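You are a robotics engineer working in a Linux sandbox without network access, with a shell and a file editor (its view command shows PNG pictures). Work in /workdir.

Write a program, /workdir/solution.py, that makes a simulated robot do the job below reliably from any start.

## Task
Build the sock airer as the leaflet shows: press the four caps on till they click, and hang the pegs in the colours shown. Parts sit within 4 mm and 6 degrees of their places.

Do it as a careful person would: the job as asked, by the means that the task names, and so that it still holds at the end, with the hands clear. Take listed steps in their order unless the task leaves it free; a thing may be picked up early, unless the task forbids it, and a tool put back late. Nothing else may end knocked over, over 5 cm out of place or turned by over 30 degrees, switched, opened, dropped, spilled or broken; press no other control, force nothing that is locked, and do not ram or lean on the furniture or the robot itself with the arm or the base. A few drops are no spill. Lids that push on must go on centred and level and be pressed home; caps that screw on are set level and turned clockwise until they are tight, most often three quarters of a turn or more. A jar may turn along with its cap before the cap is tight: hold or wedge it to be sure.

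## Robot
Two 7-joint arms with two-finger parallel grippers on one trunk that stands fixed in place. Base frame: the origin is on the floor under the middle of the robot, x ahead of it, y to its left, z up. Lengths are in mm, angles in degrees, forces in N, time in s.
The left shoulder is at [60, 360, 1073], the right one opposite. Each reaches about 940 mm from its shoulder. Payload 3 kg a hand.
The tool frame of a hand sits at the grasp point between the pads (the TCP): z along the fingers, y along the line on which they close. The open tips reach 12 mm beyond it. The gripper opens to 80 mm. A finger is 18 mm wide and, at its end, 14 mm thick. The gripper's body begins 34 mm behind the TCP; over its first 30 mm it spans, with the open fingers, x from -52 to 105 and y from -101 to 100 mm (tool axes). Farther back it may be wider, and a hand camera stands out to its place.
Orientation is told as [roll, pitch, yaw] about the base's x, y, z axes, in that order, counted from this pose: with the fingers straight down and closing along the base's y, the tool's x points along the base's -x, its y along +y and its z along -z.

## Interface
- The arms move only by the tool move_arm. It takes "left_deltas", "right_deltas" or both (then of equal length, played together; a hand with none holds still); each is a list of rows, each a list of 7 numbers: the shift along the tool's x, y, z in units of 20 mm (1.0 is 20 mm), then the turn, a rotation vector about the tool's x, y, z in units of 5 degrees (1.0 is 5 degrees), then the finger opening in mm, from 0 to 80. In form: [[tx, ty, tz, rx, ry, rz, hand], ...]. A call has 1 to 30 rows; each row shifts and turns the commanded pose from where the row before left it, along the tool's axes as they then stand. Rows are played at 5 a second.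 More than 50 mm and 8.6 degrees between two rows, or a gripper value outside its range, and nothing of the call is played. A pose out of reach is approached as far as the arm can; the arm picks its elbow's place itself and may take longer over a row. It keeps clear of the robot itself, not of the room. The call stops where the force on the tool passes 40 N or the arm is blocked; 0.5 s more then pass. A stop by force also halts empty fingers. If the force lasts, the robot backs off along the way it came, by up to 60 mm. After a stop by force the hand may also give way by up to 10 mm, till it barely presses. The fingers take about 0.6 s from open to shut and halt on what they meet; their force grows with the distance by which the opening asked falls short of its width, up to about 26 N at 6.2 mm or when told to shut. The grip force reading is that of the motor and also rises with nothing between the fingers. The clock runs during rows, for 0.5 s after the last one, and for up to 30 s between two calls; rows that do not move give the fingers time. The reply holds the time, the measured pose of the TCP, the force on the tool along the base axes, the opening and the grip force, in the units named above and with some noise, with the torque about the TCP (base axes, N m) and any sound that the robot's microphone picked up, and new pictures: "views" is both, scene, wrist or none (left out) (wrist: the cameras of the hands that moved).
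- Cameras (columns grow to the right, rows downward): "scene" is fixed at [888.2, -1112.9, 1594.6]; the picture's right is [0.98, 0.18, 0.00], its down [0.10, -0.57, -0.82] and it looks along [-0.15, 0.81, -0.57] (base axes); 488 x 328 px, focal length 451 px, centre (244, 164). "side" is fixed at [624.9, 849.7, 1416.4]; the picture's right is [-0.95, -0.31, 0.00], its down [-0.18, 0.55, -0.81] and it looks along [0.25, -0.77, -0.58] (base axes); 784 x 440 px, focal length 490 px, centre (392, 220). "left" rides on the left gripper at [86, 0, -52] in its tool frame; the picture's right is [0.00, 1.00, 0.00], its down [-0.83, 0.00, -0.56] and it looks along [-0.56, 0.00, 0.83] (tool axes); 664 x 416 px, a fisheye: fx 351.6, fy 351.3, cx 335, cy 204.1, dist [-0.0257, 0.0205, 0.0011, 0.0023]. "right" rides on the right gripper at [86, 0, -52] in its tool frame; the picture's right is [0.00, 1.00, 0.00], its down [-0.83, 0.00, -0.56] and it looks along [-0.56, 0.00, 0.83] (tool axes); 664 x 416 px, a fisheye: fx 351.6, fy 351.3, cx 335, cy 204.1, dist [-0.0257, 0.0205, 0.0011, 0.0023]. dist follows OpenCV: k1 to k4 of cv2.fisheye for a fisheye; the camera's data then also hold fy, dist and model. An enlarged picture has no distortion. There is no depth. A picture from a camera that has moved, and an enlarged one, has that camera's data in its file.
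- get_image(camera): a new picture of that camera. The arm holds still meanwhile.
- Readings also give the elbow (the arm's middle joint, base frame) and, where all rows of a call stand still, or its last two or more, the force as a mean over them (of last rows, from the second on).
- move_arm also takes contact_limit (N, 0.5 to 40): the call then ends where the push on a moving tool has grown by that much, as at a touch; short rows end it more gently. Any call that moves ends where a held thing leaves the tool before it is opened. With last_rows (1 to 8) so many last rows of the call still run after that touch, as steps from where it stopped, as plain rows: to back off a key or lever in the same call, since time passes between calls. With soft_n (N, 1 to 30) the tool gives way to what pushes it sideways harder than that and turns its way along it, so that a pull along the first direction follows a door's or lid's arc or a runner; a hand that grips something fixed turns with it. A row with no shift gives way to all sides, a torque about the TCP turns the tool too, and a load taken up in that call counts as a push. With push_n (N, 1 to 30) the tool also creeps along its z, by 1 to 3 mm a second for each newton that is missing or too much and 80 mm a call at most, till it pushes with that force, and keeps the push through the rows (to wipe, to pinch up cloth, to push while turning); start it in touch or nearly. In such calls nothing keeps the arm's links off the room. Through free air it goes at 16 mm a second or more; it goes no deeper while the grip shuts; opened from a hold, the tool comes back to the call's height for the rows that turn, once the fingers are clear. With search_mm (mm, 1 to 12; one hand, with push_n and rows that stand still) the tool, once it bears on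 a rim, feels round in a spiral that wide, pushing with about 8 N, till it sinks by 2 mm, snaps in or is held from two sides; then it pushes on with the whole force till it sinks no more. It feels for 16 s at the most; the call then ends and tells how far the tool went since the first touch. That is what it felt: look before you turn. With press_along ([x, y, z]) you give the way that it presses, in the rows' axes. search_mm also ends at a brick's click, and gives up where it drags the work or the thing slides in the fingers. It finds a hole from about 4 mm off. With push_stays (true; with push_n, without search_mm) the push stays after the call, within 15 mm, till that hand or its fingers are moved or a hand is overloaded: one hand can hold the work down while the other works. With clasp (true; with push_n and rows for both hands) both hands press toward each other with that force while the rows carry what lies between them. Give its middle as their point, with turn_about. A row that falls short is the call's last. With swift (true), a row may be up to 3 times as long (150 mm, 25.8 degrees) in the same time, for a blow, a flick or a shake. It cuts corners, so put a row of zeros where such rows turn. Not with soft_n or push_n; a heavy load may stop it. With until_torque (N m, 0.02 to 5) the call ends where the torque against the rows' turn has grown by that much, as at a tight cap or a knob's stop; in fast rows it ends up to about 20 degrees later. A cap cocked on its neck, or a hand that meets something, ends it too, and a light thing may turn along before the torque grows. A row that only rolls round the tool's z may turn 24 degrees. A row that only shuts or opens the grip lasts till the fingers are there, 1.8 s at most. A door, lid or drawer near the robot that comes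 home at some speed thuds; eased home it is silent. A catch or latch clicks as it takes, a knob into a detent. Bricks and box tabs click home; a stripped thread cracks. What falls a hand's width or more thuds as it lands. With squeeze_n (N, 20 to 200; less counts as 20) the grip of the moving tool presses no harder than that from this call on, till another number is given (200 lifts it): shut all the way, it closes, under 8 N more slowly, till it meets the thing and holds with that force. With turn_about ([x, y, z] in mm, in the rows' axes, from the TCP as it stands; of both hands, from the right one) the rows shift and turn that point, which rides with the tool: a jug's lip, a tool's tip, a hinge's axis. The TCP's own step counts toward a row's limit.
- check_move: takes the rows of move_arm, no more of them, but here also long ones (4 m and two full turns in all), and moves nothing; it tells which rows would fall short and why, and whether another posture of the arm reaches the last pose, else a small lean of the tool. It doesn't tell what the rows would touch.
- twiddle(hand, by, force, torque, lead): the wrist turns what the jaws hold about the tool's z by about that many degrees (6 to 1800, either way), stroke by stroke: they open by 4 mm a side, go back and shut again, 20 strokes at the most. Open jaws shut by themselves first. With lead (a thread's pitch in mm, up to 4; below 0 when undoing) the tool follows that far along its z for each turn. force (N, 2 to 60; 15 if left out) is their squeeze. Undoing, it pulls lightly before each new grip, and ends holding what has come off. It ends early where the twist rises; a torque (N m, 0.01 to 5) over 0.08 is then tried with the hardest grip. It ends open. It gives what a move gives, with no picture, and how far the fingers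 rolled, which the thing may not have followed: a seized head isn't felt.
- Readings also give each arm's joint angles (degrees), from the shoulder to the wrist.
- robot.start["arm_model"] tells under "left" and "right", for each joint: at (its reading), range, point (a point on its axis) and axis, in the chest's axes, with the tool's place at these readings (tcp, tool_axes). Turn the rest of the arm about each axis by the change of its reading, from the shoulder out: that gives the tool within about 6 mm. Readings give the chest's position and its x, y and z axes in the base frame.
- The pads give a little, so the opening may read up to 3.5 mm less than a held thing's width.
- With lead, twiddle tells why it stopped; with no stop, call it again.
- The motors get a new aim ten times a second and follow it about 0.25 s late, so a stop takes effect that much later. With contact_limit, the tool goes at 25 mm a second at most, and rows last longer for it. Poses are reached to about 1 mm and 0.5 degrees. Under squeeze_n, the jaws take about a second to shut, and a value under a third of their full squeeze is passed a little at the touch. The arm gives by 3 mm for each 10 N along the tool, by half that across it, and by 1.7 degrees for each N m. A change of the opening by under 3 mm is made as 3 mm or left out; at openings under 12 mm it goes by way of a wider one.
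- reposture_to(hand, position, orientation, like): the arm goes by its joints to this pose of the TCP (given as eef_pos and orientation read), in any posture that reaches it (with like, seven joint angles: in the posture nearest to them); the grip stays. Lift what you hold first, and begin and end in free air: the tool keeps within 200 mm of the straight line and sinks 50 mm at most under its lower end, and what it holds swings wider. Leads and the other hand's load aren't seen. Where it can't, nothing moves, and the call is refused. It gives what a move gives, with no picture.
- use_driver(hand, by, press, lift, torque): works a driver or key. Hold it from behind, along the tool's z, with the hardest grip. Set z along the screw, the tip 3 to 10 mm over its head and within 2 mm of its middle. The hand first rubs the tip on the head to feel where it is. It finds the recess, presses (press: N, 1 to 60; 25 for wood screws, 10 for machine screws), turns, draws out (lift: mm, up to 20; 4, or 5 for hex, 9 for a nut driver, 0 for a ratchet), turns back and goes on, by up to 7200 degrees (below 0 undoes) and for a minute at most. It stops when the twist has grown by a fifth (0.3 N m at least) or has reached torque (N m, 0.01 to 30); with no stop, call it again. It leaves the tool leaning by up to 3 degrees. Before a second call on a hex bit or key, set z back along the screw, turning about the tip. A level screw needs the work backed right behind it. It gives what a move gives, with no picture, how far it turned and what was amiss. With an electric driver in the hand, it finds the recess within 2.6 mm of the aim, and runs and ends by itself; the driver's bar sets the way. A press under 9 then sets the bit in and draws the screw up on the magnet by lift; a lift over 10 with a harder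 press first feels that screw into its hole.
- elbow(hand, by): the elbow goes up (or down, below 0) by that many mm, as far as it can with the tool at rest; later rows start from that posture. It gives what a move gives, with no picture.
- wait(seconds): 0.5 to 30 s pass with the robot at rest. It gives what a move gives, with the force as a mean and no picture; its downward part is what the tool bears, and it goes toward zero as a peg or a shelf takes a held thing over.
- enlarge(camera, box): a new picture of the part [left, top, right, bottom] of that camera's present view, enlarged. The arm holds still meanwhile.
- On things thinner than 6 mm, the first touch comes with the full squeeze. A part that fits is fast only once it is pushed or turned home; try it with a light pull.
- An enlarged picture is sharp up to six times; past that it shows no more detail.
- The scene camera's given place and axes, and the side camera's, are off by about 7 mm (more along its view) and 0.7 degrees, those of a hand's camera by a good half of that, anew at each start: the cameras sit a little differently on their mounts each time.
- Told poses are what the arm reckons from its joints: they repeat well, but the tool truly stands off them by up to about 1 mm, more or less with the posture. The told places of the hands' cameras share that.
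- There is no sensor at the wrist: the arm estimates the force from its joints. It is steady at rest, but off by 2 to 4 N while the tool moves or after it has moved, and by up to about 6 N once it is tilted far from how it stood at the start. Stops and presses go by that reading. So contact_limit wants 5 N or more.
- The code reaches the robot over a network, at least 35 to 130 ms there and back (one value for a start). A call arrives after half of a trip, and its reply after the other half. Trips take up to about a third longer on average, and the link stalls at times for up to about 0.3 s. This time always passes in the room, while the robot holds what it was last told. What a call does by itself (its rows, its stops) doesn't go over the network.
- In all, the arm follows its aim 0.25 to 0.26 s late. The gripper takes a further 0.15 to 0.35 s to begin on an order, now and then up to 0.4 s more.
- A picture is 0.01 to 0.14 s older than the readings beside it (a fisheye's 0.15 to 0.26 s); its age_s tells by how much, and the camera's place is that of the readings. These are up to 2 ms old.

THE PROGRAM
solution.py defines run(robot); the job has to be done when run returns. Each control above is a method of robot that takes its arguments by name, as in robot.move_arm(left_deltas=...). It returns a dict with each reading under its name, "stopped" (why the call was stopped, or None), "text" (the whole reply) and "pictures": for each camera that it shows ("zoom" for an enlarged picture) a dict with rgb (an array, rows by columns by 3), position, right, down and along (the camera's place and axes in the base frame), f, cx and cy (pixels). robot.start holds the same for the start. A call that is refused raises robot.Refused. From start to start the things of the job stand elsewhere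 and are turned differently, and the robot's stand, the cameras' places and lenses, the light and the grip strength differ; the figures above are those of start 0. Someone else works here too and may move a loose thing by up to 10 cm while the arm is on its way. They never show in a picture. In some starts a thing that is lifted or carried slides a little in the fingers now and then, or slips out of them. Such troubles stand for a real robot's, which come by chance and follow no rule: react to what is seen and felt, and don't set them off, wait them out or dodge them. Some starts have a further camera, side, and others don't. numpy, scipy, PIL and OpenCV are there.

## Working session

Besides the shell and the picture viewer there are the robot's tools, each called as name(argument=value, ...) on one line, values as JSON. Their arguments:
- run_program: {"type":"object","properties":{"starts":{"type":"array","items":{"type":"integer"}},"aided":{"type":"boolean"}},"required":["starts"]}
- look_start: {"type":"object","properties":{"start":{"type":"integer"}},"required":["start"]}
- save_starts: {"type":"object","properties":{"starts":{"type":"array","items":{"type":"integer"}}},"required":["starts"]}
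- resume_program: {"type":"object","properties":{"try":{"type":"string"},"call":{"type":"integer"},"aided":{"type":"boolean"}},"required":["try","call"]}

Start 0 reads:
time: 0.0
left_eef_pos: [545.8, 148.0, 980.0]
left_orientation: [0.0, 0.0, 0.0]
left_ft_force: [0.0, 0.0, 0.0]
left_torque: [0.0, 0.0, 0.0]
left_grip_width: 80.0
left_gripper_force: 0.0
left_joint angles: [17.8, 3.5, 5.8, 128.6, -0.5, 47.9, 23.9]
left_elbow: [154.1, 320.9, 1383.0]
right_eef_pos: [470.1, -273.2, 1026.1]
right_orientation: [0.0, 0.0, 0.1]
right_ft_force: [0.0, 0.0, 0.0]
right_torque: [0.0, 0.0, 0.0]
right_grip_width: 80.0
right_gripper_force: 0.0
right_joint angles: [5.9, -19.1, 6.0, 146.1, 2.4, 53.0, 10.0]
right_elbow: [32.9, -354.0, 1397.9]
chest position: [0.0, 0.2, 1073.0]
chest axes: [[1.0, -0.0004, 0.0], [0.0004, 1.0, 0.0], [0.0, 0.0, 1.0]]
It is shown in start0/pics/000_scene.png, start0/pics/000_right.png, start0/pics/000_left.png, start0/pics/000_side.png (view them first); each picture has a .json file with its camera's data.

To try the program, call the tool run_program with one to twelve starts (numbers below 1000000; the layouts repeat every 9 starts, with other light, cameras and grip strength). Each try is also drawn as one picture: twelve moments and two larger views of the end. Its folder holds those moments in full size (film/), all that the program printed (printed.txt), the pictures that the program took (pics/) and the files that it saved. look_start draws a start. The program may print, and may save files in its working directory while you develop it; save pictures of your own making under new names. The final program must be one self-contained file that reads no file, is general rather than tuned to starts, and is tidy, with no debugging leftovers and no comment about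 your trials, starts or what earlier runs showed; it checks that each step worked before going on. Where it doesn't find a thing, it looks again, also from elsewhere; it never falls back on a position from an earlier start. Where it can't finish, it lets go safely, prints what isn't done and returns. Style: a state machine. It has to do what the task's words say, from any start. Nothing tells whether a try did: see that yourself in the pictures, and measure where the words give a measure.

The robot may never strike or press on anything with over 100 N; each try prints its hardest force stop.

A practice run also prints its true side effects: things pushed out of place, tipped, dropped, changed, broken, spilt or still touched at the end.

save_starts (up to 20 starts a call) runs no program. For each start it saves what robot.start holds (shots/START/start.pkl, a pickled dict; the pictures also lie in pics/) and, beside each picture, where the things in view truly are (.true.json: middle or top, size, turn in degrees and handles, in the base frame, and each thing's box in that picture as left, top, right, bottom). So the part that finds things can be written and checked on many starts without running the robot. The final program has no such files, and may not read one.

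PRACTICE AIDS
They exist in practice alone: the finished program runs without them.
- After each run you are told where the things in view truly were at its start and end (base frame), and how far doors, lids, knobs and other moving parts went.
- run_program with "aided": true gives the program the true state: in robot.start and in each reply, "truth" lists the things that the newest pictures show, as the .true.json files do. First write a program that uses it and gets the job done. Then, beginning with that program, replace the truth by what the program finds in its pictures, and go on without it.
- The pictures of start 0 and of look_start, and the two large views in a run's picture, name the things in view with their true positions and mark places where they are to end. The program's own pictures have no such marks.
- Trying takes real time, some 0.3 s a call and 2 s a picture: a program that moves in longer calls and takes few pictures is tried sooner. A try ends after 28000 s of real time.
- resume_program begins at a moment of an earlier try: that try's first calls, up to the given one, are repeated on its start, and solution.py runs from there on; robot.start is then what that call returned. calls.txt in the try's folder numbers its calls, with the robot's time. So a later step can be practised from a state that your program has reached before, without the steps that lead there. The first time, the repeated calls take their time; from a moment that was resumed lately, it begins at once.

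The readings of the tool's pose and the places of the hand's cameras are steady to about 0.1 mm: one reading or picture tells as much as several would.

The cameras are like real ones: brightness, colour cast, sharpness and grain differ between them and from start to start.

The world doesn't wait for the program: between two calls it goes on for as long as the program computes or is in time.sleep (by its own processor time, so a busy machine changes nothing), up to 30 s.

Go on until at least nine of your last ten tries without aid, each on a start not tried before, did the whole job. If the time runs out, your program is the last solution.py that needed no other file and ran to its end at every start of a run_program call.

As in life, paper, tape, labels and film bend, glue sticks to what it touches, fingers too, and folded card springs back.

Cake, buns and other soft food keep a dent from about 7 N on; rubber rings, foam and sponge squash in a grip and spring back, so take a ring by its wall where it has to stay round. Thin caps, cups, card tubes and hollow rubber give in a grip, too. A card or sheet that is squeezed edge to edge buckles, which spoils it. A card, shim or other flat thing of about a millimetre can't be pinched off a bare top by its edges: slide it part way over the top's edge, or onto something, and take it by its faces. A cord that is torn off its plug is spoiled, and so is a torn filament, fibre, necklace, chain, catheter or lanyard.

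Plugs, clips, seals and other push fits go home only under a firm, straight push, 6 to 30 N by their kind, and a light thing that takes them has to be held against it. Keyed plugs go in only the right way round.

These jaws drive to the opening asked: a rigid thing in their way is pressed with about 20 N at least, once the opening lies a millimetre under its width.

```bash
cd /workdir; ls -laR . | head -50; for f in start0/pics/*.json; do echo $f; cat $f; echo; done; nproc; free -g; python3 -V; pip list 2>/dev/null
```

```text
.:
total 16
drwxr-xr-x  4 agent agent 4096 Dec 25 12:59 .
drwxr-xr-x 22 root  root  4096 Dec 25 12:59 ..
drwxr-xr-x  2 agent agent 4096 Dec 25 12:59 pics
drwxr-xr-x  3 agent agent 4096 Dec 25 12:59 start0

./pics:
total 8
drwxr-xr-x 2 agent agent 4096 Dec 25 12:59 .
drwxr-xr-x 4 agent agent 4096 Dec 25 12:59 ..

./start0:
total 12
drwxr-xr-x 3 agent agent 4096 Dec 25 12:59 .
drwxr-xr-x 4 agent agent 4096 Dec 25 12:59 ..
drwxr-xr-x 2 agent agent 4096 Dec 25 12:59 pics

./start0/pics:
total 1480
drwxr-xr-x 2 agent agent   4096 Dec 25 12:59 .
drwxr-xr-x 3 agent agent   4096 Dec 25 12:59 ..
-rw-r--r-- 1 agent agent    266 Jan  1  1970 000_left.json
-rw-r--r-- 1 agent agent 317511 Jan  1  1970 000_left.png
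-rw-r--r-- 1 agent agent    270 Jan  1  1970 000_right.json
-rw-r--r-- 1 agent agent 427953 Jan  1  1970 000_right.png
-rw-r--r-- 1 agent agent    196 Jan  1  1970 000_scene.json
-rw-r--r-- 1 agent agent 243793 Jan  1  1970 000_scene.png
-rw-r--r-- 1 agent agent    196 Jan  1  1970 000_side.json
-rw-r--r-- 1 agent agent 495263 Jan  1  1970 000_side.png
start0/pics/000_left.json
{"position": [459.6, 147.7, 1031.9], "right": [0.001, 1.0, 0.0009], "down": [0.8272, -0.0014, 0.562], "along": [0.562, 0.0002, -0.8272], "f": 351.6, "cx": 335.0, "cy": 204.1, "fy": 351.3, "dist": [-0.0257, 0.0205, 0.0011, 0.0023], "model": "fisheye", "age_s": 0.162}
start0/pics/000_right.json
{"position": [384.2, -272.9, 1079.0], "right": [-0.0006, 1.0, 0.0006], "down": [0.8268, 0.0002, 0.5625], "along": [0.5625, 0.0008, -0.8268], "f": 351.6, "cx": 335.0, "cy": 204.1, "fy": 351.3, "dist": [-0.0257, 0.0205, 0.0011, 0.0023], "model": "fisheye", "age_s": 0.201}
start0/pics/000_scene.json
{"position": [888.2, -1112.9, 1594.6], "right": [0.9841, 0.1777, 0.0], "down": [0.102, -0.5651, -0.8187], "along": [-0.1455, 0.8057, -0.5742], "f": 450.6, "cx": 244.0, "cy": 164.0, "age_s": 0.079}
start0/pics/000_side.json
{"position": [624.9, 849.7, 1416.4], "right": [-0.9495, -0.3138, 0.0], "down": [-0.1833, 0.5546, -0.8117], "along": [0.2547, -0.7707, -0.5841], "f": 489.8, "cx": 392.0, "cy": 220.0, "age_s": 0.06}
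2
               total        used        free      shared  buff/cache   available
Mem:               3           0           3           0           0           3
Swap:              0           0           0
Python 3.13.15
```

View /workdir/start0/pics/000_scene.png

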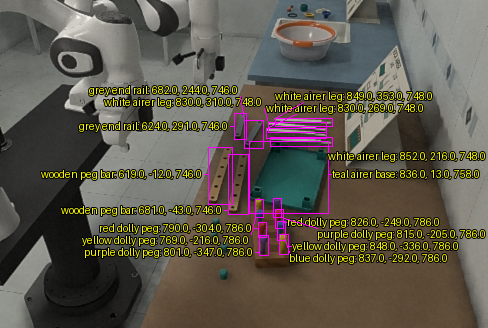

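View /workdir/start0/pics/000_side.png

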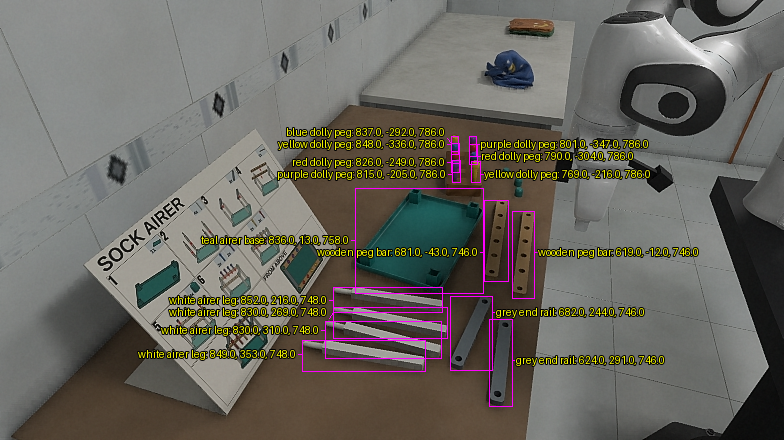

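View /workdir/start0/pics/000_left.png

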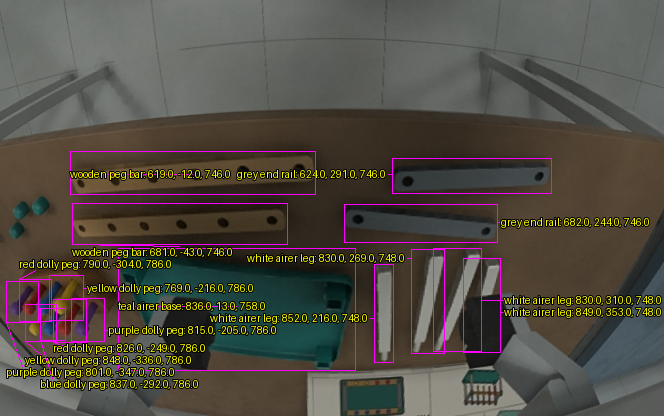

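View /workdir/start0/pics/000_right.png

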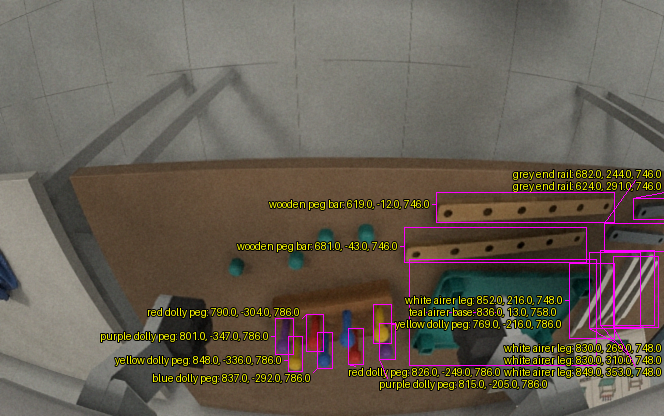

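save_starts(starts=[0,1,2,3,4,5,6,7,8,9,10,11,12,13,14,15,16,17])

```text
shots/0: start.pkl, pics/000_scene.true.json, pics/000_right.true.json, pics/000_left.true.json, pics/000_side.true.json
shots/1: start.pkl, pics/000_scene.true.json, pics/000_right.true.json, pics/000_left.true.json, pics/000_side.true.json
shots/2: start.pkl, pics/000_scene.true.json, pics/000_right.true.json, pics/000_left.true.json, pics/000_side.true.json
shots/3: start.pkl, pics/000_scene.true.json, pics/000_right.true.json, pics/000_left.true.json, pics/000_side.true.json
shots/4: start.pkl, pics/000_scene.true.json, pics/000_right.true.json, pics/000_left.true.json, pics/000_side.true.json
shots/5: start.pkl, pics/000_scene.true.json, pics/000_right.true.json, pics/000_left.true.json, pics/000_side.true.json
shots/6: start.pkl, pics/000_scene.true.json, pics/000_right.true.json, pics/000_left.true.json, pics/000_side.true.json
shots/7: start.pkl, pics/000_scene.true.json, pics/000_right.true.json, pics/000_left.true.json, pics/000_side.true.json
shots/8: start.pkl, pics/000_scene.true.json, pics/000_right.true.json, pics/000_left.true.json, pics/000_side.true.json
shots/9: start.pkl, pics/000_scene.true.json, pics/000_right.true.json, pics/000_left.true.json, pics/000_side.true.json
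shots/10: start.pkl, pics/000_scene.true.json, pics/000_right.true.json, pics/000_left.true.json, pics/000_side.true.json
shots/11: start.pkl, pics/000_scene.true.json, pics/000_right.true.json, pics/000_left.true.json, pics/000_side.true.json
shots/12: start.pkl, pics/000_scene.true.json, pics/000_right.true.json, pics/000_left.true.json, pics/000_side.true.json
shots/13: start.pkl, pics/000_scene.true.json, pics/000_right.true.json, pics/000_left.true.json, pics/000_side.true.json
shots/14: start.pkl, pics/000_scene.true.json, pics/000_right.true.json, pics/000_left.true.json, pics/000_side.true.json
shots/15: start.pkl, pics/000_scene.true.json, pics/000_right.true.json, pics/000_left.true.json, pics/000_side.true.json
shots/16: start.pkl, pics/000_scene.true.json, pics/000_right.true.json, pics/000_left.true.json, pics/000_side.true.json
shots/17: start.pkl, pics/000_scene.true.json, pics/000_right.true.json, pics/000_left.true.json, pics/000_side.true.json
```

```bash
cd /workdir; ls -R shots/0; cat shots/0/pics/*side.true.json; echo; python3 -c "
import pickle
d=pickle.load(open('shots/0/start.pkl','rb'))
for k,v in d.items():
    if k=='pictures':
        for c,p in v.items(): print(c,{a:(b if a!='rgb' else b.shape) for a,b in p.items()})
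    else: print(k,repr(v))
"; python3 -c "import cv2,scipy,numpy,PIL;print(cv2.__version__,scipy.__version__,numpy.__version__,PIL.__version__)"; python3 -c "import matplotlib"; python3 -c "import torch"; which gcc g++
```

```text
shots/0:
pics
start.pkl

shots/0/pics:
000_left.json
000_left.png
000_left.true.json
000_right.json
000_right.png
000_right.true.json
000_scene.json
000_scene.png
000_scene.true.json
000_side.json
000_side.png
000_side.true.json
{"time_s": 0.0, "things": [{"name": "teal airer base", "centre": [836.0, 13.0, 758.0], "size": [300.0, 190.0, 36.0], "yaw": -97.0, "tilt": 0, "foot_top_z": [740.0, 776.0], "box": [355, 188, 483, 293]}, {"name": "white airer leg", "centre": [852.0, 216.0, 748.0], "size": [16.0, 16.0, 212.0], "yaw": -84.0, "tilt": 90, "foot_top_z": [740.0, 756.0], "box": [333, 287, 442, 312]}, {"name": "white airer leg", "centre": [830.0, 269.0, 748.0], "size": [16.0, 16.0, 212.0], "yaw": -87.0, "tilt": 90, "foot_top_z": [740.0, 756.0], "box": [333, 307, 447, 338]}, {"name": "white airer leg", "centre": [830.0, 310.0, 748.0], "size": [16.0, 16.0, 212.0], "yaw": -90.0, "tilt": 90, "foot_top_z": [740.0, 756.0], "box": [325, 321, 441, 358]}, {"name": "white airer leg", "centre": [849.0, 353.0, 748.0], "size": [16.0, 16.0, 212.0], "yaw": -84.0, "tilt": 90, "foot_top_z": [740.0, 756.0], "box": [302, 340, 425, 371]}, {"name": "grey end rail", "centre": [624.0, 291.0, 746.0], "size": [22.0, 172.0, 12.0], "yaw": 3.0, "tilt": 0, "foot_top_z": [740.0, 752.0], "box": [489, 319, 512, 406]}, {"name": "wooden peg bar", "centre": [619.0, -12.0, 746.0], "size": [282.0, 26.0, 12.0], "yaw": -88.0, "tilt": 0, "foot_top_z": [740.0, 752.0], "box": [512, 211, 534, 298]}, {"name": "grey end rail", "centre": [682.0, 244.0, 746.0], "size": [22.0, 172.0, 12.0], "yaw":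 -7.0, "tilt": 0, "foot_top_z": [740.0, 752.0], "box": [450, 296, 492, 370]}, {"name": "wooden peg bar", "centre": [681.0, -43.0, 746.0], "size": [282.0, 26.0, 12.0], "yaw": -86.0, "tilt": 0, "foot_top_z": [740.0, 752.0], "box": [484, 200, 508, 281]}, {"name": "red dolly peg", "centre": [826.0, -249.0, 786.0], "size": [20.0, 20.0, 83.0], "yaw": -76.0, "tilt": 0, "foot_top_z": [745.0, 828.0], "box": [451, 151, 459, 172]}, {"name": "red dolly peg", "centre": [790.0, -304.0, 786.0], "size": [20.0, 20.0, 83.0], "yaw": -76.0, "tilt": 0, "foot_top_z": [745.0, 828.0], "box": [469, 144, 477, 164]}, {"name": "yellow dolly peg", "centre": [769.0, -216.0, 786.0], "size": [20.0, 20.0, 83.0], "yaw": -76.0, "tilt": 0, "foot_top_z": [745.0, 828.0], "box": [471, 161, 480, 182]}, {"name": "yellow dolly peg", "centre": [848.0, -336.0, 786.0], "size": [20.0, 20.0, 83.0], "yaw": -76.0, "tilt": 0, "foot_top_z": [745.0, 828.0], "box": [451, 136, 458, 154]}, {"name": "purple dolly peg", "centre": [801.0, -347.0, 786.0], "size": [20.0, 20.0, 83.0], "yaw": -76.0, "tilt": 0, "foot_top_z": [745.0, 828.0], "box": [469, 136, 476, 156]}, {"name": "purple dolly peg", "centre": [815.0, -205.0, 786.0], "size": [20.0, 20.0, 83.0], "yaw": -76.0, "tilt": 0, "foot_top_z": [745.0, 828.0], "box": [452, 160, 460, 182]}, {"name": "blue dolly peg", "centre": [837.0, -292.0, 786.0], "size": [20.0, 20.0, 83.0], "yaw": -76.0, "tilt": 0, "foot_top_z": [745.0, 828.0], "box": [451, 143, 459, 163]}]}
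stopped None
text 'time: 0.0\nleft_eef_pos: [545.8, 148.0, 980.0]\nleft_orientation: [0.0, 0.0, 0.0]\nleft_ft_force: [0.0, 0.0, 0.0]\nleft_torque: [0.0, 0.0, 0.0]\nleft_grip_width: 80.0\nleft_gripper_force: 0.0\nleft_joint angles: [17.8, 3.5, 5.8, 128.6, -0.5, 47.9, 23.9]\nleft_elbow: [154.1, 320.9, 1383.0]\nright_eef_pos: [470.1, -273.2, 1026.1]\nright_orientation: [0.0, 0.0, 0.1]\nright_ft_force: [0.0, 0.0, 0.0]\nright_torque: [0.0, 0.0, 0.0]\nright_grip_width: 80.0\nright_gripper_force: 0.0\nright_joint angles: [5.9, -19.1, 6.0, 146.1, 2.4, 53.0, 10.0]\nright_elbow: [32.9, -354.0, 1397.9]\nchest position: [0.0, 0.2, 1073.0]\nchest axes: [[1.0, -0.0004, 0.0], [0.0004, 1.0, 0.0], [0.0, 0.0, 1.0]]'
time 0.0
left_eef_pos [545.8, 148.0, 980.0]
left_orientation [0.0, 0.0, 0.0]
left_ft_force [0.0, 0.0, 0.0]
left_torque [0.0, 0.0, 0.0]
left_grip_width 80.0
left_gripper_force 0.0
left_joint angles [17.8, 3.5, 5.8, 128.6, -0.5, 47.9, 23.9]
left_elbow [154.1, 320.9, 1383.0]
right_eef_pos [470.1, -273.2, 1026.1]
right_orientation [0.0, 0.0, 0.1]
right_ft_force [0.0, 0.0, 0.0]
right_torque [0.0, 0.0, 0.0]
right_grip_width 80.0
right_gripper_force 0.0
right_joint angles [5.9, -19.1, 6.0, 146.1, 2.4, 53.0, 10.0]
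right_elbow [32.9, -354.0, 1397.9]
chest position [0.0, 0.2, 1073.0]
chest axes [[1.0, -0.0004, 0.0], [0.0004, 1.0, 0.0], [0.0, 0.0, 1.0]]
scene {'position': array([  888.2, -1112.9,  1594.6]), 'right': array([0.9841, 0.1777, 0.    ]), 'down': array([ 0.102 , -0.5651, -0.8187]), 'along': array([-0.1455,  0.8057, -0.5742]), 'f': 450.6, 'cx': 244.0, 'cy': 164.0, 'age_s': 0.079, 'rgb': (328, 488, 3)}
right {'position': array([ 384.2, -272.9, 1079. ]), 'right': array([-6.e-04,  1.e+00,  6.e-04]), 'down': array([8.268e-01, 2.000e-04, 5.625e-01]), 'along': array([ 5.625e-01,  8.000e-04, -8.268e-01]), 'f': 351.6, 'cx': 335.0, 'cy': 204.1, 'fy': 351.3, 'dist': array([-0.0257,  0.0205,  0.0011,  0.0023]), 'model': 'fisheye', 'age_s': 0.201, 'rgb': (416, 664, 3)}
left {'position': array([ 459.6,  147.7, 1031.9]), 'right': array([1.e-03, 1.e+00, 9.e-04]), 'down': array([ 0.8272, -0.0014,  0.562 ]), 'along': array([ 5.620e-01,  2.000e-04, -8.272e-01]), 'f': 351.6, 'cx': 335.0, 'cy': 204.1, 'fy': 351.3, 'dist': array([-0.0257,  0.0205,  0.0011,  0.0023]), 'model': 'fisheye', 'age_s': 0.162, 'rgb': (416, 664, 3)}
side {'position': array([ 624.9,  849.7, 1416.4]), 'right': array([-0.9495, -0.3138,  0.    ]), 'down': array([-0.1833,  0.5546, -0.8117]), 'along': array([ 0.2547, -0.7707, -0.5841]), 'f': 489.8, 'cx': 392.0, 'cy': 220.0, 'age_s': 0.06, 'rgb': (440, 784, 3)}
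arm_model {'left': {'at': [17.83, 3.55, 5.77, 128.56, -0.48, 47.94, 23.91], 'range': [[-164.0, 164.0], [-99.0, 99.0], [-164.0, 164.0], [6.0, 174.0], [-164.0, 164.0], [-33.0, 179.0], [-209.0, 119.0]], 'point': [[60.0, 360.0, 0.0], [60.0, 360.0, 0.0], [78.6, 354.0, 315.4], [154.1, 321.0, 310.3], [465.4, 183.7, 114.2], [465.4, 183.7, 114.2], [545.8, 148.1, 7.1]], 'axis': [[0.0, 0.0, -1.0], [0.3062, 0.952, 0.0], [-0.0589, 0.019, -0.9981], [0.4002, 0.9164, -0.0062], [-0.6784, 0.3008, 0.6703], [0.4053, 0.9142, -0.0001], [0.0005, -0.0002, 1.0]], 'slides': [False, False, False, False, False, False, False], 'tcp': [545.8, 148.1, -92.9], 'tool_axes': [[-1.0, -0.0001, 0.0005], [-0.0001, 1.0, 0.0002], [-0.0005, 0.0002, -1.0]]}, 'right': {'at': [5.88, -19.11, 5.99, 146.06, 2.42, 52.99, 9.99], 'range': [[-164.0, 164.0], [-99.0, 99.0], [-164.0, 164.0], [6.0, 174.0], [-164.0, 164.0], [-33.0, 179.0], [-209.0, 119.0]], 'point': [[60.0, -360.0, 0.0], [60.0, -360.0, 0.0], [-42.9, -370.6, 298.6], [33.3, -354.1, 325.4], [383.4, -288.3, 160.1], [383.4, -288.3, 160.1], [470.1, -273.0, 53.1]], 'axis': [[0.0, 0.0, 1.0], [-0.1025, 0.9947, 0.0], [-0.3257, -0.0335, 0.9449], [-0.2, 0.9792, -0.0342], [0.7862, 0.1396, -0.602], [-0.1751, 0.9845, -0.0004], [0.0001, -0.0004, -1.0]], 'slides': [False, False, False, False, False, False, False], 'tcp': [470.1, -273.0, -46.9], 'tool_axes': [[-1.0, -0.0016, -0.0001], [-0.0016, 1.0, -0.0004], [0.0001, -0.0004, -1.0]]}}
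4.12.0 1.16.1 2.3.5 12.3.0Traceback (most recent call last):
  File "<string>", line 1, in <module>
    import matplotlib
ModuleNotFoundError: No module named 'matplotlib'
Traceback (most recent call last):
  File "<string>", line 1, in <module>
    import torch
ModuleNotFoundError: No module named 'torch'
which: no gcc in (/usr/local/sbin:/usr/local/bin:/usr/sbin:/usr/bin:/sbin:/bin)
which: no g++ in (/usr/local/sbin:/usr/local/bin:/usr/sbin:/usr/bin:/sbin:/bin)
```

```bash
cd /workdir; mkdir -p dev view; cat > dev/mont.py <<'E'
import pickle,numpy as np,cv2,sys
for cam in ['scene','side','left','right']:
    ims=[]
    for s in range(9):
        d=pickle.load(open(f'shots/{s}/start.pkl','rb'))
        p=d['pictures'].get(cam)
        if p is None: im=np.zeros((416,664,3),np.uint8)
        else:
            im=p['rgb']; print(s,cam,im.shape,p['position'],p['f']); im=cv2.resize(im,(664,416))
        ims.append(im)
    m=np.vstack([np.hstack(ims[i*3:i*3+3]) for i in range(3)])
    cv2.imwrite(f'view/m_{cam}.png',m[...,::-1])
E
python3 dev/mont.py; python3 - <<'E'
import json,glob
for s in range(18):
    T={}
    for f in glob.glob(f'/workdir/shots/{s}/pics/*.true.json'):
        for t in json.load(open(f))['things']:
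            T[(t['name'],tuple(t['centre']))]=t
    print('---',s)
    if s in (0,1,2,9):
      for k in sorted(T): t=T[k]; print(t['name'],t['centre'],t['size'],t['yaw'],t['tilt'],t['foot_top_z'],[x for x in t if x not in('name','centre','size','yaw','tilt','foot_top_z','box')])
    else: print(sorted(set((t['name'],tuple(t['size']),tuple(t['foot_top_z'])) for t in T.values())))
E
```

```text
0 scene (328, 488, 3) [  888.2 -1112.9  1594.6] 450.6
1 scene (328, 488, 3) [ 369.1 -868.  1840.9] 433.8
2 scene (328, 488, 3) [ 556.2 -487.  1706.1] 288.2
3 scene (328, 488, 3) [  685.8 -1020.2  1769.4] 450.6
4 scene (328, 488, 3) [1086.2 -854.4 1859.7] 450.6
5 scene (328, 488, 3) [ 608.2  857.4 1368.7] 354.3
6 scene (328, 488, 3) [ 541.2 -647.8 1562.7] 338.8
7 scene (328, 488, 3) [ 200.2 -768.9 1707.2] 450.6
8 scene (328, 488, 3) [ 658.   850.3 1400.9] 358.3
0 side (440, 784, 3) [ 624.9  849.7 1416.4] 489.8
1 side (440, 784, 3) [ 291.9 1122.4 1628. ] 604.4
2 side (440, 784, 3) [ 592.9  568.9 1706.2] 421.4
3 side (440, 784, 3) [ 348.3 1281.4 2023.7] 604.4
4 side (440, 784, 3) [ 549.6  774.9 1980.3] 578.5
5 side (440, 784, 3) [ 565.7 -734.  1963.7] 576.9
6 side (440, 784, 3) [1034.5  675.7 1562.5] 374.4
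7 side (440, 784, 3) [1135.1 -760.6 1706.8] 586.1
8 side (440, 784, 3) [ 946.3 -804.7 1400.9] 499.1
0 left (416, 664, 3) [ 459.6  147.7 1031.9] 351.6
1 left (416, 664, 3) [ 479.9  124.  1045.3] 351.6
2 left (416, 664, 3) [ 488.   187.4 1055. ] 351.6
3 left (416, 664, 3) [ 550.2  166.2 1126. ] 351.6
4 left (416, 664, 3) [ 564.9  243.4 1069.4] 351.6
5 left (416, 664, 3) [ 531.9  156.7 1040. ] 351.6
6 left (416, 664, 3) [ 565.9  174.5 1042.1] 351.6
7 left (416, 664, 3) [ 570.1  240.7 1039.3] 351.6
8 left (416, 664, 3) [ 496.   153.1 1106.9] 351.6
0 right (416, 664, 3) [ 384.2 -272.9 1079. ] 351.6
1 right (416, 664, 3) [ 364.8 -284.6 1089.6] 351.6
2 right (416, 664, 3) [ 468.6 -329.8 1045.2] 351.6
3 right (416, 664, 3) [ 394.5 -353.3 1107.6] 351.6
4 right (416, 664, 3) [ 452.6 -324.2 1121.7] 351.6
5 right (416, 664, 3) [ 408.9 -279.9 1121.7] 351.6
6 right (416, 664, 3) [ 441.7 -241.3 1128.1] 351.6
7 right (416, 664, 3) [ 242.9 -681.1 1041.6] 351.6
8 right (416, 664, 3) [ 457.9 -294.7 1050.7] 351.6
--- 0
blue dolly peg [837.0, -292.0, 786.0] [20.0, 20.0, 83.0] -76.0 0 [745.0, 828.0] []
grey end rail [624.0, 291.0, 746.0] [22.0, 172.0, 12.0] 3.0 0 [740.0, 752.0] []
grey end rail [682.0, 244.0, 746.0] [22.0, 172.0, 12.0] -7.0 0 [740.0, 752.0] []
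purple dolly peg [801.0, -347.0, 786.0] [20.0, 20.0, 83.0] -76.0 0 [745.0, 828.0] []
purple dolly peg [815.0, -205.0, 786.0] [20.0, 20.0, 83.0] -76.0 0 [745.0, 828.0] []
red dolly peg [790.0, -304.0, 786.0] [20.0, 20.0, 83.0] -76.0 0 [745.0, 828.0] []
red dolly peg [826.0, -249.0, 786.0] [20.0, 20.0, 83.0] -76.0 0 [745.0, 828.0] []
teal airer base [836.0, 13.0, 758.0] [300.0, 190.0, 36.0] -97.0 0 [740.0, 776.0] []
white airer leg [830.0, 269.0, 748.0] [16.0, 16.0, 212.0] -87.0 90 [740.0, 756.0] []
white airer leg [830.0, 310.0, 748.0] [16.0, 16.0, 212.0] -90.0 90 [740.0, 756.0] []
white airer leg [849.0, 353.0, 748.0] [16.0, 16.0, 212.0] -84.0 90 [740.0, 756.0] []
white airer leg [852.0, 216.0, 748.0] [16.0, 16.0, 212.0] -84.0 90 [740.0, 756.0] []
wooden peg bar [619.0, -12.0, 746.0] [282.0, 26.0, 12.0] -88.0 0 [740.0, 752.0] []
wooden peg bar [681.0, -43.0, 746.0] [282.0, 26.0, 12.0] -86.0 0 [740.0, 752.0] []
yellow dolly peg [769.0, -216.0, 786.0] [20.0, 20.0, 83.0] -76.0 0 [745.0, 828.0] []
yellow dolly peg [848.0, -336.0, 786.0] [20.0, 20.0, 83.0] -76.0 0 [745.0, 828.0] []
--- 1
blue dolly peg [864.0, -335.0, 786.0] [20.0, 20.0, 83.0] -104.0 0 [745.0, 828.0] []
grey end rail [625.0, 284.0, 746.0] [22.0, 172.0, 12.0] -2.0 0 [740.0, 752.0] []
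grey end rail [678.0, 301.0, 746.0] [22.0, 172.0, 12.0] 0.0 0 [740.0, 752.0] []
purple dolly peg [807.0, -367.0, 786.0] [20.0, 20.0, 83.0] -104.0 0 [745.0, 828.0] []
purple dolly peg [886.0, -247.0, 786.0] [20.0, 20.0, 83.0] -104.0 0 [745.0, 828.0] []
red dolly peg [818.0, -323.0, 786.0] [20.0, 20.0, 83.0] -104.0 0 [745.0, 828.0] []
red dolly peg [875.0, -291.0, 786.0] [20.0, 20.0, 83.0] -104.0 0 [745.0, 828.0] []
teal airer base [848.0, 16.0, 758.0] [300.0, 190.0, 36.0] -102.0 0 [740.0, 776.0] []
white airer leg [818.0, 305.0, 748.0] [16.0, 16.0, 212.0] -86.0 90 [740.0, 756.0] []
white airer leg [825.0, 387.0, 748.0] [16.0, 16.0, 212.0] -95.0 90 [740.0, 756.0] []
white airer leg [830.0, 260.0, 748.0] [16.0, 16.0, 212.0] -90.0 90 [740.0, 756.0] []
white airer leg [843.0, 221.0, 748.0] [16.0, 16.0, 212.0] -87.0 90 [740.0, 756.0] []
wooden peg bar [640.0, -95.0, 746.0] [282.0, 26.0, 12.0] -93.0 0 [740.0, 752.0] []
wooden peg bar [687.0, 0.0, 746.0] [282.0, 26.0, 12.0] -90.0 0 [740.0, 752.0] []
yellow dolly peg [839.0, -236.0, 786.0] [20.0, 20.0, 83.0] -104.0 0 [745.0, 828.0] []
yellow dolly peg [854.0, -378.0, 786.0] [20.0, 20.0, 83.0] -104.0 0 [745.0, 828.0] []
--- 2
blue dolly peg [831.0, -354.0, 786.0] [20.0, 20.0, 83.0] -88.0 0 [745.0, 828.0] []
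grey end rail [611.0, 296.0, 746.0] [22.0, 172.0, 12.0] 6.0 0 [740.0, 752.0] []
grey end rail [672.0, 313.0, 746.0] [22.0, 172.0, 12.0] -7.0 0 [740.0, 752.0] []
purple dolly peg [785.0, -401.0, 786.0] [20.0, 20.0, 83.0] -88.0 0 [745.0, 828.0] []
purple dolly peg [827.0, -264.0, 786.0] [20.0, 20.0, 83.0] -88.0 0 [745.0, 828.0] []
red dolly peg [783.0, -356.0, 786.0] [20.0, 20.0, 83.0] -88.0 0 [745.0, 828.0] []
red dolly peg [829.0, -309.0, 786.0] [20.0, 20.0, 83.0] -88.0 0 [745.0, 828.0] []
teal airer base [852.0, -5.0, 758.0] [300.0, 190.0, 36.0] -76.0 0 [740.0, 776.0] []
white airer leg [840.0, 361.0, 748.0] [16.0, 16.0, 212.0] -95.0 90 [740.0, 756.0] []
white airer leg [845.0, 289.0, 748.0] [16.0, 16.0, 212.0] -93.0 90 [740.0, 756.0] []
white airer leg [872.0, 241.0, 748.0] [16.0, 16.0, 212.0] -85.0 90 [740.0, 756.0] []
white airer leg [897.0, 195.0, 748.0] [16.0, 16.0, 212.0] -89.0 90 [740.0, 756.0] []
wooden peg bar [636.0, -65.0, 746.0] [282.0, 26.0, 12.0] -88.0 0 [740.0, 752.0] []
wooden peg bar [688.0, 15.0, 746.0] [282.0, 26.0, 12.0] -92.0 0 [740.0, 752.0] []
yellow dolly peg [780.0, -266.0, 786.0] [20.0, 20.0, 83.0] -88.0 0 [745.0, 828.0] []
yellow dolly peg [833.0, -399.0, 786.0] [20.0, 20.0, 83.0] -88.0 0 [745.0, 828.0] []
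--- 3
[('blue dolly peg', (20.0, 20.0, 83.0), (745.0, 828.0)), ('grey end rail', (22.0, 172.0, 12.0), (740.0, 752.0)), ('purple dolly peg', (20.0, 20.0, 83.0), (745.0, 828.0)), ('red dolly peg', (20.0, 20.0, 83.0), (745.0, 828.0)), ('teal airer base', (300.0, 190.0, 36.0), (740.0, 776.0)), ('white airer leg', (16.0, 16.0, 212.0), (740.0, 756.0)), ('wooden peg bar', (282.0, 26.0, 12.0), (740.0, 752.0)), ('yellow dolly peg', (20.0, 20.0, 83.0), (745.0, 828.0))]
--- 4
[('blue dolly peg', (20.0, 20.0, 83.0), (745.0, 828.0)), ('grey end rail', (22.0, 172.0, 12.0), (740.0, 752.0)), ('purple dolly peg', (20.0, 20.0, 83.0), (745.0, 828.0)), ('red dolly peg', (20.0, 20.0, 83.0), (745.0, 828.0)), ('teal airer base', (300.0, 190.0, 36.0), (740.0, 776.0)), ('white airer leg', (16.0, 16.0, 212.0), (740.0, 756.0)), ('wooden peg bar', (282.0, 26.0, 12.0), (740.0, 752.0)), ('yellow dolly peg', (20.0, 20.0, 83.0), (745.0, 828.0))]
--- 5
[('blue dolly peg', (20.0, 20.0, 83.0), (745.0, 828.0)), ('grey end rail', (22.0, 172.0, 12.0), (740.0, 752.0)), ('purple dolly peg', (20.0, 20.0, 83.0), (745.0, 828.0)), ('red dolly peg', (20.0, 20.0, 83.0), (745.0, 828.0)), ('teal airer base', (300.0, 190.0, 36.0), (740.0, 776.0)), ('white airer leg', (16.0, 16.0, 212.0), (740.0, 756.0)), ('wooden peg bar', (282.0, 26.0, 12.0), (740.0, 752.0)), ('yellow dolly peg', (20.0, 20.0, 83.0), (745.0, 828.0))]
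--- 6
[('blue dolly peg', (20.0, 20.0, 83.0), (745.0, 828.0)), ('grey end rail', (22.0, 172.0, 12.0), (740.0, 752.0)), ('purple dolly peg', (20.0, 20.0, 83.0), (745.0, 828.0)), ('red dolly peg', (20.0, 20.0, 83.0), (745.0, 828.0)), ('teal airer base', (300.0, 190.0, 36.0), (740.0, 776.0)), ('white airer leg', (16.0, 16.0, 212.0), (740.0, 756.0)), ('wooden peg bar', (282.0, 26.0, 12.0), (740.0, 752.0)), ('yellow dolly peg', (20.0, 20.0, 83.0), (745.0, 828.0))]
--- 7
[('blue dolly peg', (20.0, 20.0, 83.0), (745.0, 828.0)), ('grey end rail', (22.0, 172.0, 12.0), (740.0, 752.0)), ('purple dolly peg', (20.0, 20.0, 83.0), (745.0, 828.0)), ('red dolly peg', (20.0, 20.0, 83.0), (745.0, 828.0)), ('teal airer base', (300.0, 190.0, 36.0), (740.0, 776.0)), ('white airer leg', (16.0, 16.0, 212.0), (740.0, 756.0)), ('wooden peg bar', (282.0, 26.0, 12.0), (740.0, 752.0)), ('yellow dolly peg', (20.0, 20.0, 83.0), (745.0, 828.0))]
--- 8
[('blue dolly peg', (20.0, 20.0, 83.0), (745.0, 828.0)), ('grey end rail', (22.0, 172.0, 12.0), (740.0, 752.0)), ('purple dolly peg', (20.0, 20.0, 83.0), (745.0, 828.0)), ('red dolly peg', (20.0, 20.0, 83.0), (745.0, 828.0)), ('teal airer base', (300.0, 190.0, 36.0), (740.0, 776.0)), ('white airer leg', (16.0, 16.0, 212.0), (740.0, 756.0)), ('wooden peg bar', (282.0, 26.0, 12.0), (740.0, 752.0)), ('yellow dolly peg', (20.0, 20.0, 83.0), (745.0, 828.0))]
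--- 9
blue dolly peg [837.0, -292.0, 786.0] [20.0, 20.0, 83.0] -76.0 0 [745.0, 828.0] []
grey end rail [624.0, 291.0, 746.0] [22.0, 172.0, 12.0] 3.0 0 [740.0, 752.0] []
grey end rail [682.0, 244.0, 746.0] [22.0, 172.0, 12.0] -7.0 0 [740.0, 752.0] []
purple dolly peg [801.0, -347.0, 786.0] [20.0, 20.0, 83.0] -76.0 0 [745.0, 828.0] []
purple dolly peg [816.0, -205.0, 786.0] [20.0, 20.0, 83.0] -76.0 0 [745.0, 828.0] []
red dolly peg [790.0, -303.0, 786.0] [20.0, 20.0, 83.0] -76.0 0 [745.0, 828.0] []
red dolly peg [826.0, -248.0, 786.0] [20.0, 20.0, 83.0] -76.0 0 [745.0, 828.0] []
teal airer base [836.0, 13.0, 758.0] [300.0, 190.0, 36.0] -97.0 0 [740.0, 776.0] []
white airer leg [830.0, 269.0, 748.0] [16.0, 16.0, 212.0] -87.0 90 [740.0, 756.0] []
white airer leg [830.0, 310.0, 748.0] [16.0, 16.0, 212.0] -90.0 90 [740.0, 756.0] []
white airer leg [849.0, 354.0, 748.0] [16.0, 16.0, 212.0] -84.0 90 [740.0, 756.0] []
white airer leg [852.0, 216.0, 748.0] [16.0, 16.0, 212.0] -84.0 90 [740.0, 756.0] []
wooden peg bar [619.0, -12.0, 746.0] [282.0, 26.0, 12.0] -88.0 0 [740.0, 752.0] []
wooden peg bar [681.0, -43.0, 746.0] [282.0, 26.0, 12.0] -86.0 0 [740.0, 752.0] []
yellow dolly peg [769.0, -216.0, 786.0] [20.0, 20.0, 83.0] -76.0 0 [745.0, 828.0] []
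yellow dolly peg [848.0, -336.0, 786.0] [20.0, 20.0, 83.0] -76.0 0 [745.0, 828.0] []
--- 10
[('blue dolly peg', (20.0, 20.0, 83.0), (745.0, 828.0)), ('grey end rail', (22.0, 172.0, 12.0), (740.0, 752.0)), ('purple dolly peg', (20.0, 20.0, 83.0), (745.0, 828.0)), ('red dolly peg', (20.0, 20.0, 83.0), (745.0, 828.0)), ('teal airer base', (300.0, 190.0, 36.0), (740.0, 776.0)), ('white airer leg', (16.0, 16.0, 212.0), (740.0, 756.0)), ('wooden peg bar', (282.0, 26.0, 12.0), (740.0, 752.0)), ('yellow dolly peg', (20.0, 20.0, 83.0), (745.0, 828.0))]
--- 11
[('blue dolly peg', (20.0, 20.0, 83.0), (745.0, 828.0)), ('grey end rail', (22.0, 172.0, 12.0), (740.0, 752.0)), ('purple dolly peg', (20.0, 20.0, 83.0), (745.0, 828.0)), ('red dolly peg', (20.0, 20.0, 83.0), (745.0, 828.0)), ('teal airer base', (300.0, 190.0, 36.0), (740.0, 776.0)), ('white airer leg', (16.0, 16.0, 212.0), (740.0, 756.0)), ('wooden peg bar', (282.0, 26.0, 12.0), (740.0, 752.0)), ('yellow dolly peg', (20.0, 20.0, 83.0), (745.0, 828.0))]
--- 12
[('blue dolly peg', (20.0, 20.0, 83.0), (745.0, 828.0)), ('grey end rail', (22.0, 172.0, 12.0), (740.0, 752.0)), ('purple dolly peg', (20.0, 20.0, 83.0), (745.0, 828.0)), ('red dolly peg', (20.0, 20.0, 83.0), (745.0, 828.0)), ('teal airer base', (300.0, 190.0, 36.0), (740.0, 776.0)), ('white airer leg', (16.0, 16.0, 212.0), (740.0, 756.0)), ('wooden peg bar', (282.0, 26.0, 12.0), (740.0, 752.0)), ('yellow dolly peg', (20.0, 20.0, 83.0), (745.0, 828.0))]
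--- 13
[('blue dolly peg', (20.0, 20.0, 83.0), (745.0, 828.0)), ('grey end rail', (22.0, 172.0, 12.0), (740.0, 752.0)), ('purple dolly peg', (20.0, 20.0, 83.0), (745.0, 828.0)), ('red dolly peg', (20.0, 20.0, 83.0), (745.0, 828.0)), ('teal airer base', (300.0, 190.0, 36.0), (740.0, 776.0)), ('white airer leg', (16.0, 16.0, 212.0), (740.0, 756.0)), ('wooden peg bar', (282.0, 26.0, 12.0), (740.0, 752.0)), ('yellow dolly peg', (20.0, 20.0, 83.0), (745.0, 828.0))]
--- 14
[('blue dolly peg', (20.0, 20.0, 83.0), (745.0, 828.0)), ('grey end rail', (22.0, 172.0, 12.0), (740.0, 752.0)), ('purple dolly peg', (20.0, 20.0, 83.0), (745.0, 828.0)), ('red dolly peg', (20.0, 20.0, 83.0), (745.0, 828.0)), ('teal airer base', (300.0, 190.0, 36.0), (740.0, 776.0)), ('white airer leg', (16.0, 16.0, 212.0), (740.0, 756.0)), ('wooden peg bar', (282.0, 26.0, 12.0), (740.0, 752.0)), ('yellow dolly peg', (20.0, 20.0, 83.0), (745.0, 828.0))]
--- 15
[('blue dolly peg', (20.0, 20.0, 83.0), (745.0, 828.0)), ('grey end rail', (22.0, 172.0, 12.0), (740.0, 752.0)), ('purple dolly peg', (20.0, 20.0, 83.0), (745.0, 828.0)), ('red dolly peg', (20.0, 20.0, 83.0), (745.0, 828.0)), ('teal airer base', (300.0, 190.0, 36.0), (740.0, 776.0)), ('white airer leg', (16.0, 16.0, 212.0), (740.0, 756.0)), ('wooden peg bar', (282.0, 26.0, 12.0), (740.0, 752.0)), ('yellow dolly peg', (20.0, 20.0, 83.0), (745.0, 828.0))]
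--- 16
[('blue dolly peg', (20.0, 20.0, 83.0), (745.0, 828.0)), ('grey end rail', (22.0, 172.0, 12.0), (740.0, 752.0)), ('purple dolly peg', (20.0, 20.0, 83.0), (745.0, 828.0)), ('red dolly peg', (20.0, 20.0, 83.0), (745.0, 828.0)), ('teal airer base', (300.0, 190.0, 36.0), (740.0, 776.0)), ('white airer leg', (16.0, 16.0, 212.0), (740.0, 756.0)), ('wooden peg bar', (282.0, 26.0, 12.0), (740.0, 752.0)), ('yellow dolly peg', (20.0, 20.0, 83.0), (745.0, 828.0))]
--- 17
[('blue dolly peg', (20.0, 20.0, 83.0), (745.0, 828.0)), ('grey end rail', (22.0, 172.0, 12.0), (740.0, 752.0)), ('purple dolly peg', (20.0, 20.0, 83.0), (745.0, 828.0)), ('red dolly peg', (20.0, 20.0, 83.0), (745.0, 828.0)), ('teal airer base', (300.0, 190.0, 36.0), (740.0, 776.0)), ('white airer leg', (16.0, 16.0, 212.0), (740.0, 756.0)), ('wooden peg bar', (282.0, 26.0, 12.0), (740.0, 752.0)), ('yellow dolly peg', (20.0, 20.0, 83.0), (745.0, 828.0))]
```

View /workdir/view/m_scene.png

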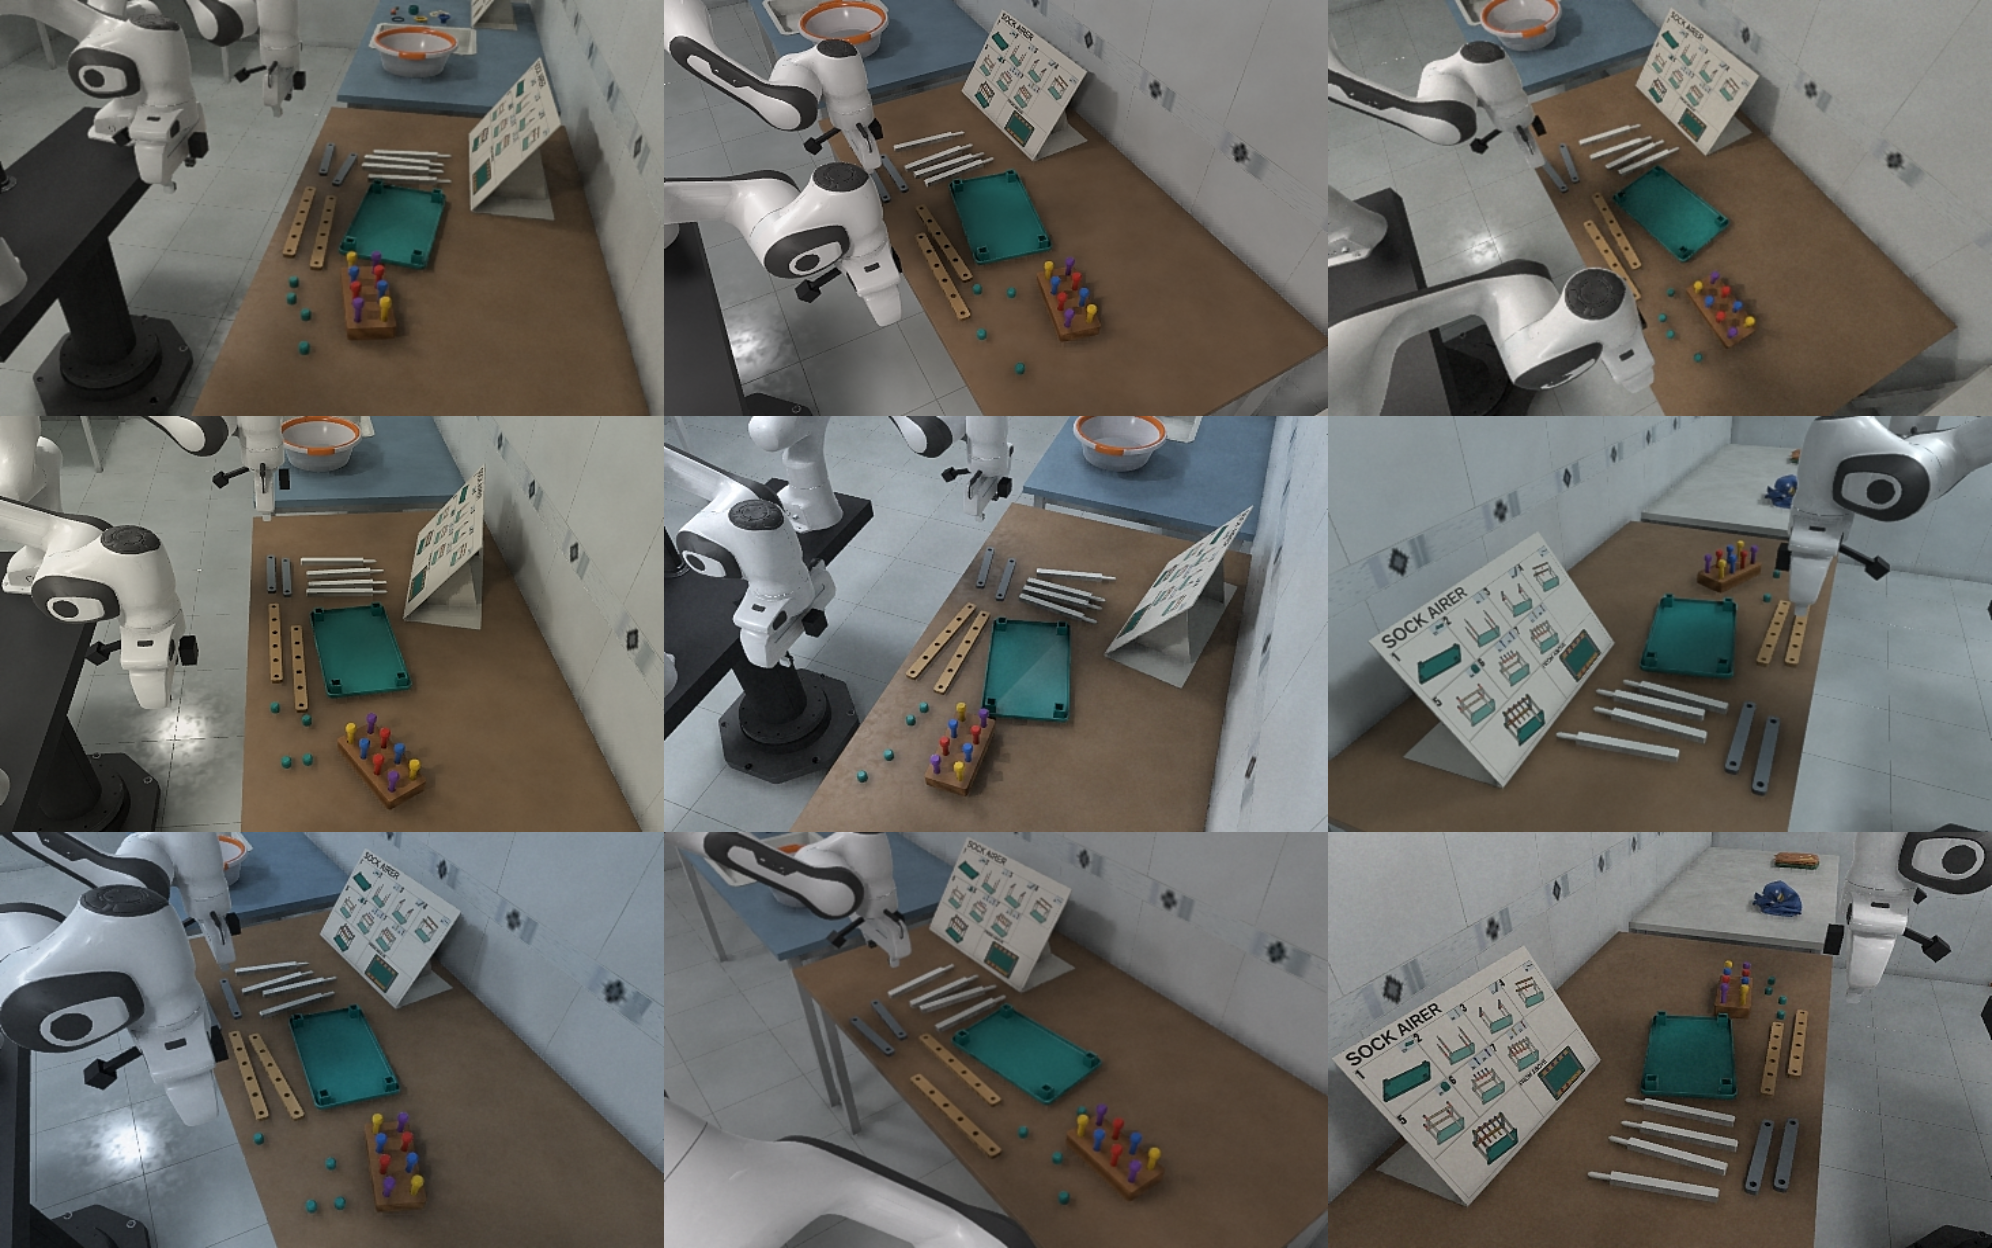

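```bash
cd /workdir; cat > solution.py <<'E'
import numpy as np, cv2
def run(robot):
    print(robot.start.keys())
    print([m for m in dir(robot) if not m.startswith('_')])
    print(robot.start.get('truth'))
    r=robot.enlarge(camera='side',box=[80,120,360,420]); print(r['text']); print({k:v for k,v in r['pictures']['zoom'].items() if k!='rgb'}, r['pictures']['zoom']['rgb'].shape)
    r=robot.enlarge(camera='side',box=[100,200,240,320])
    r=robot.enlarge(camera='side',box=[180,150,320,270])
    r=robot.enlarge(camera='side',box=[230,220,350,320])
    r=robot.enlarge(camera='side',box=[150,290,290,410])
    r=robot.enlarge(camera='side',box=[350,170,490,300])
    r=robot.enlarge(camera='side',box=[290,270,430,380])
    r=robot.enlarge(camera='side',box=[430,120,540,210])
    r=robot.enlarge(camera='right',box=[220,200,420,400]); print(r['text']); print({k:v for k,v in r['pictures']['zoom'].items() if k!='rgb'}, r['pictures']['zoom']['rgb'].shape)
E
```

```text
(no output)
```

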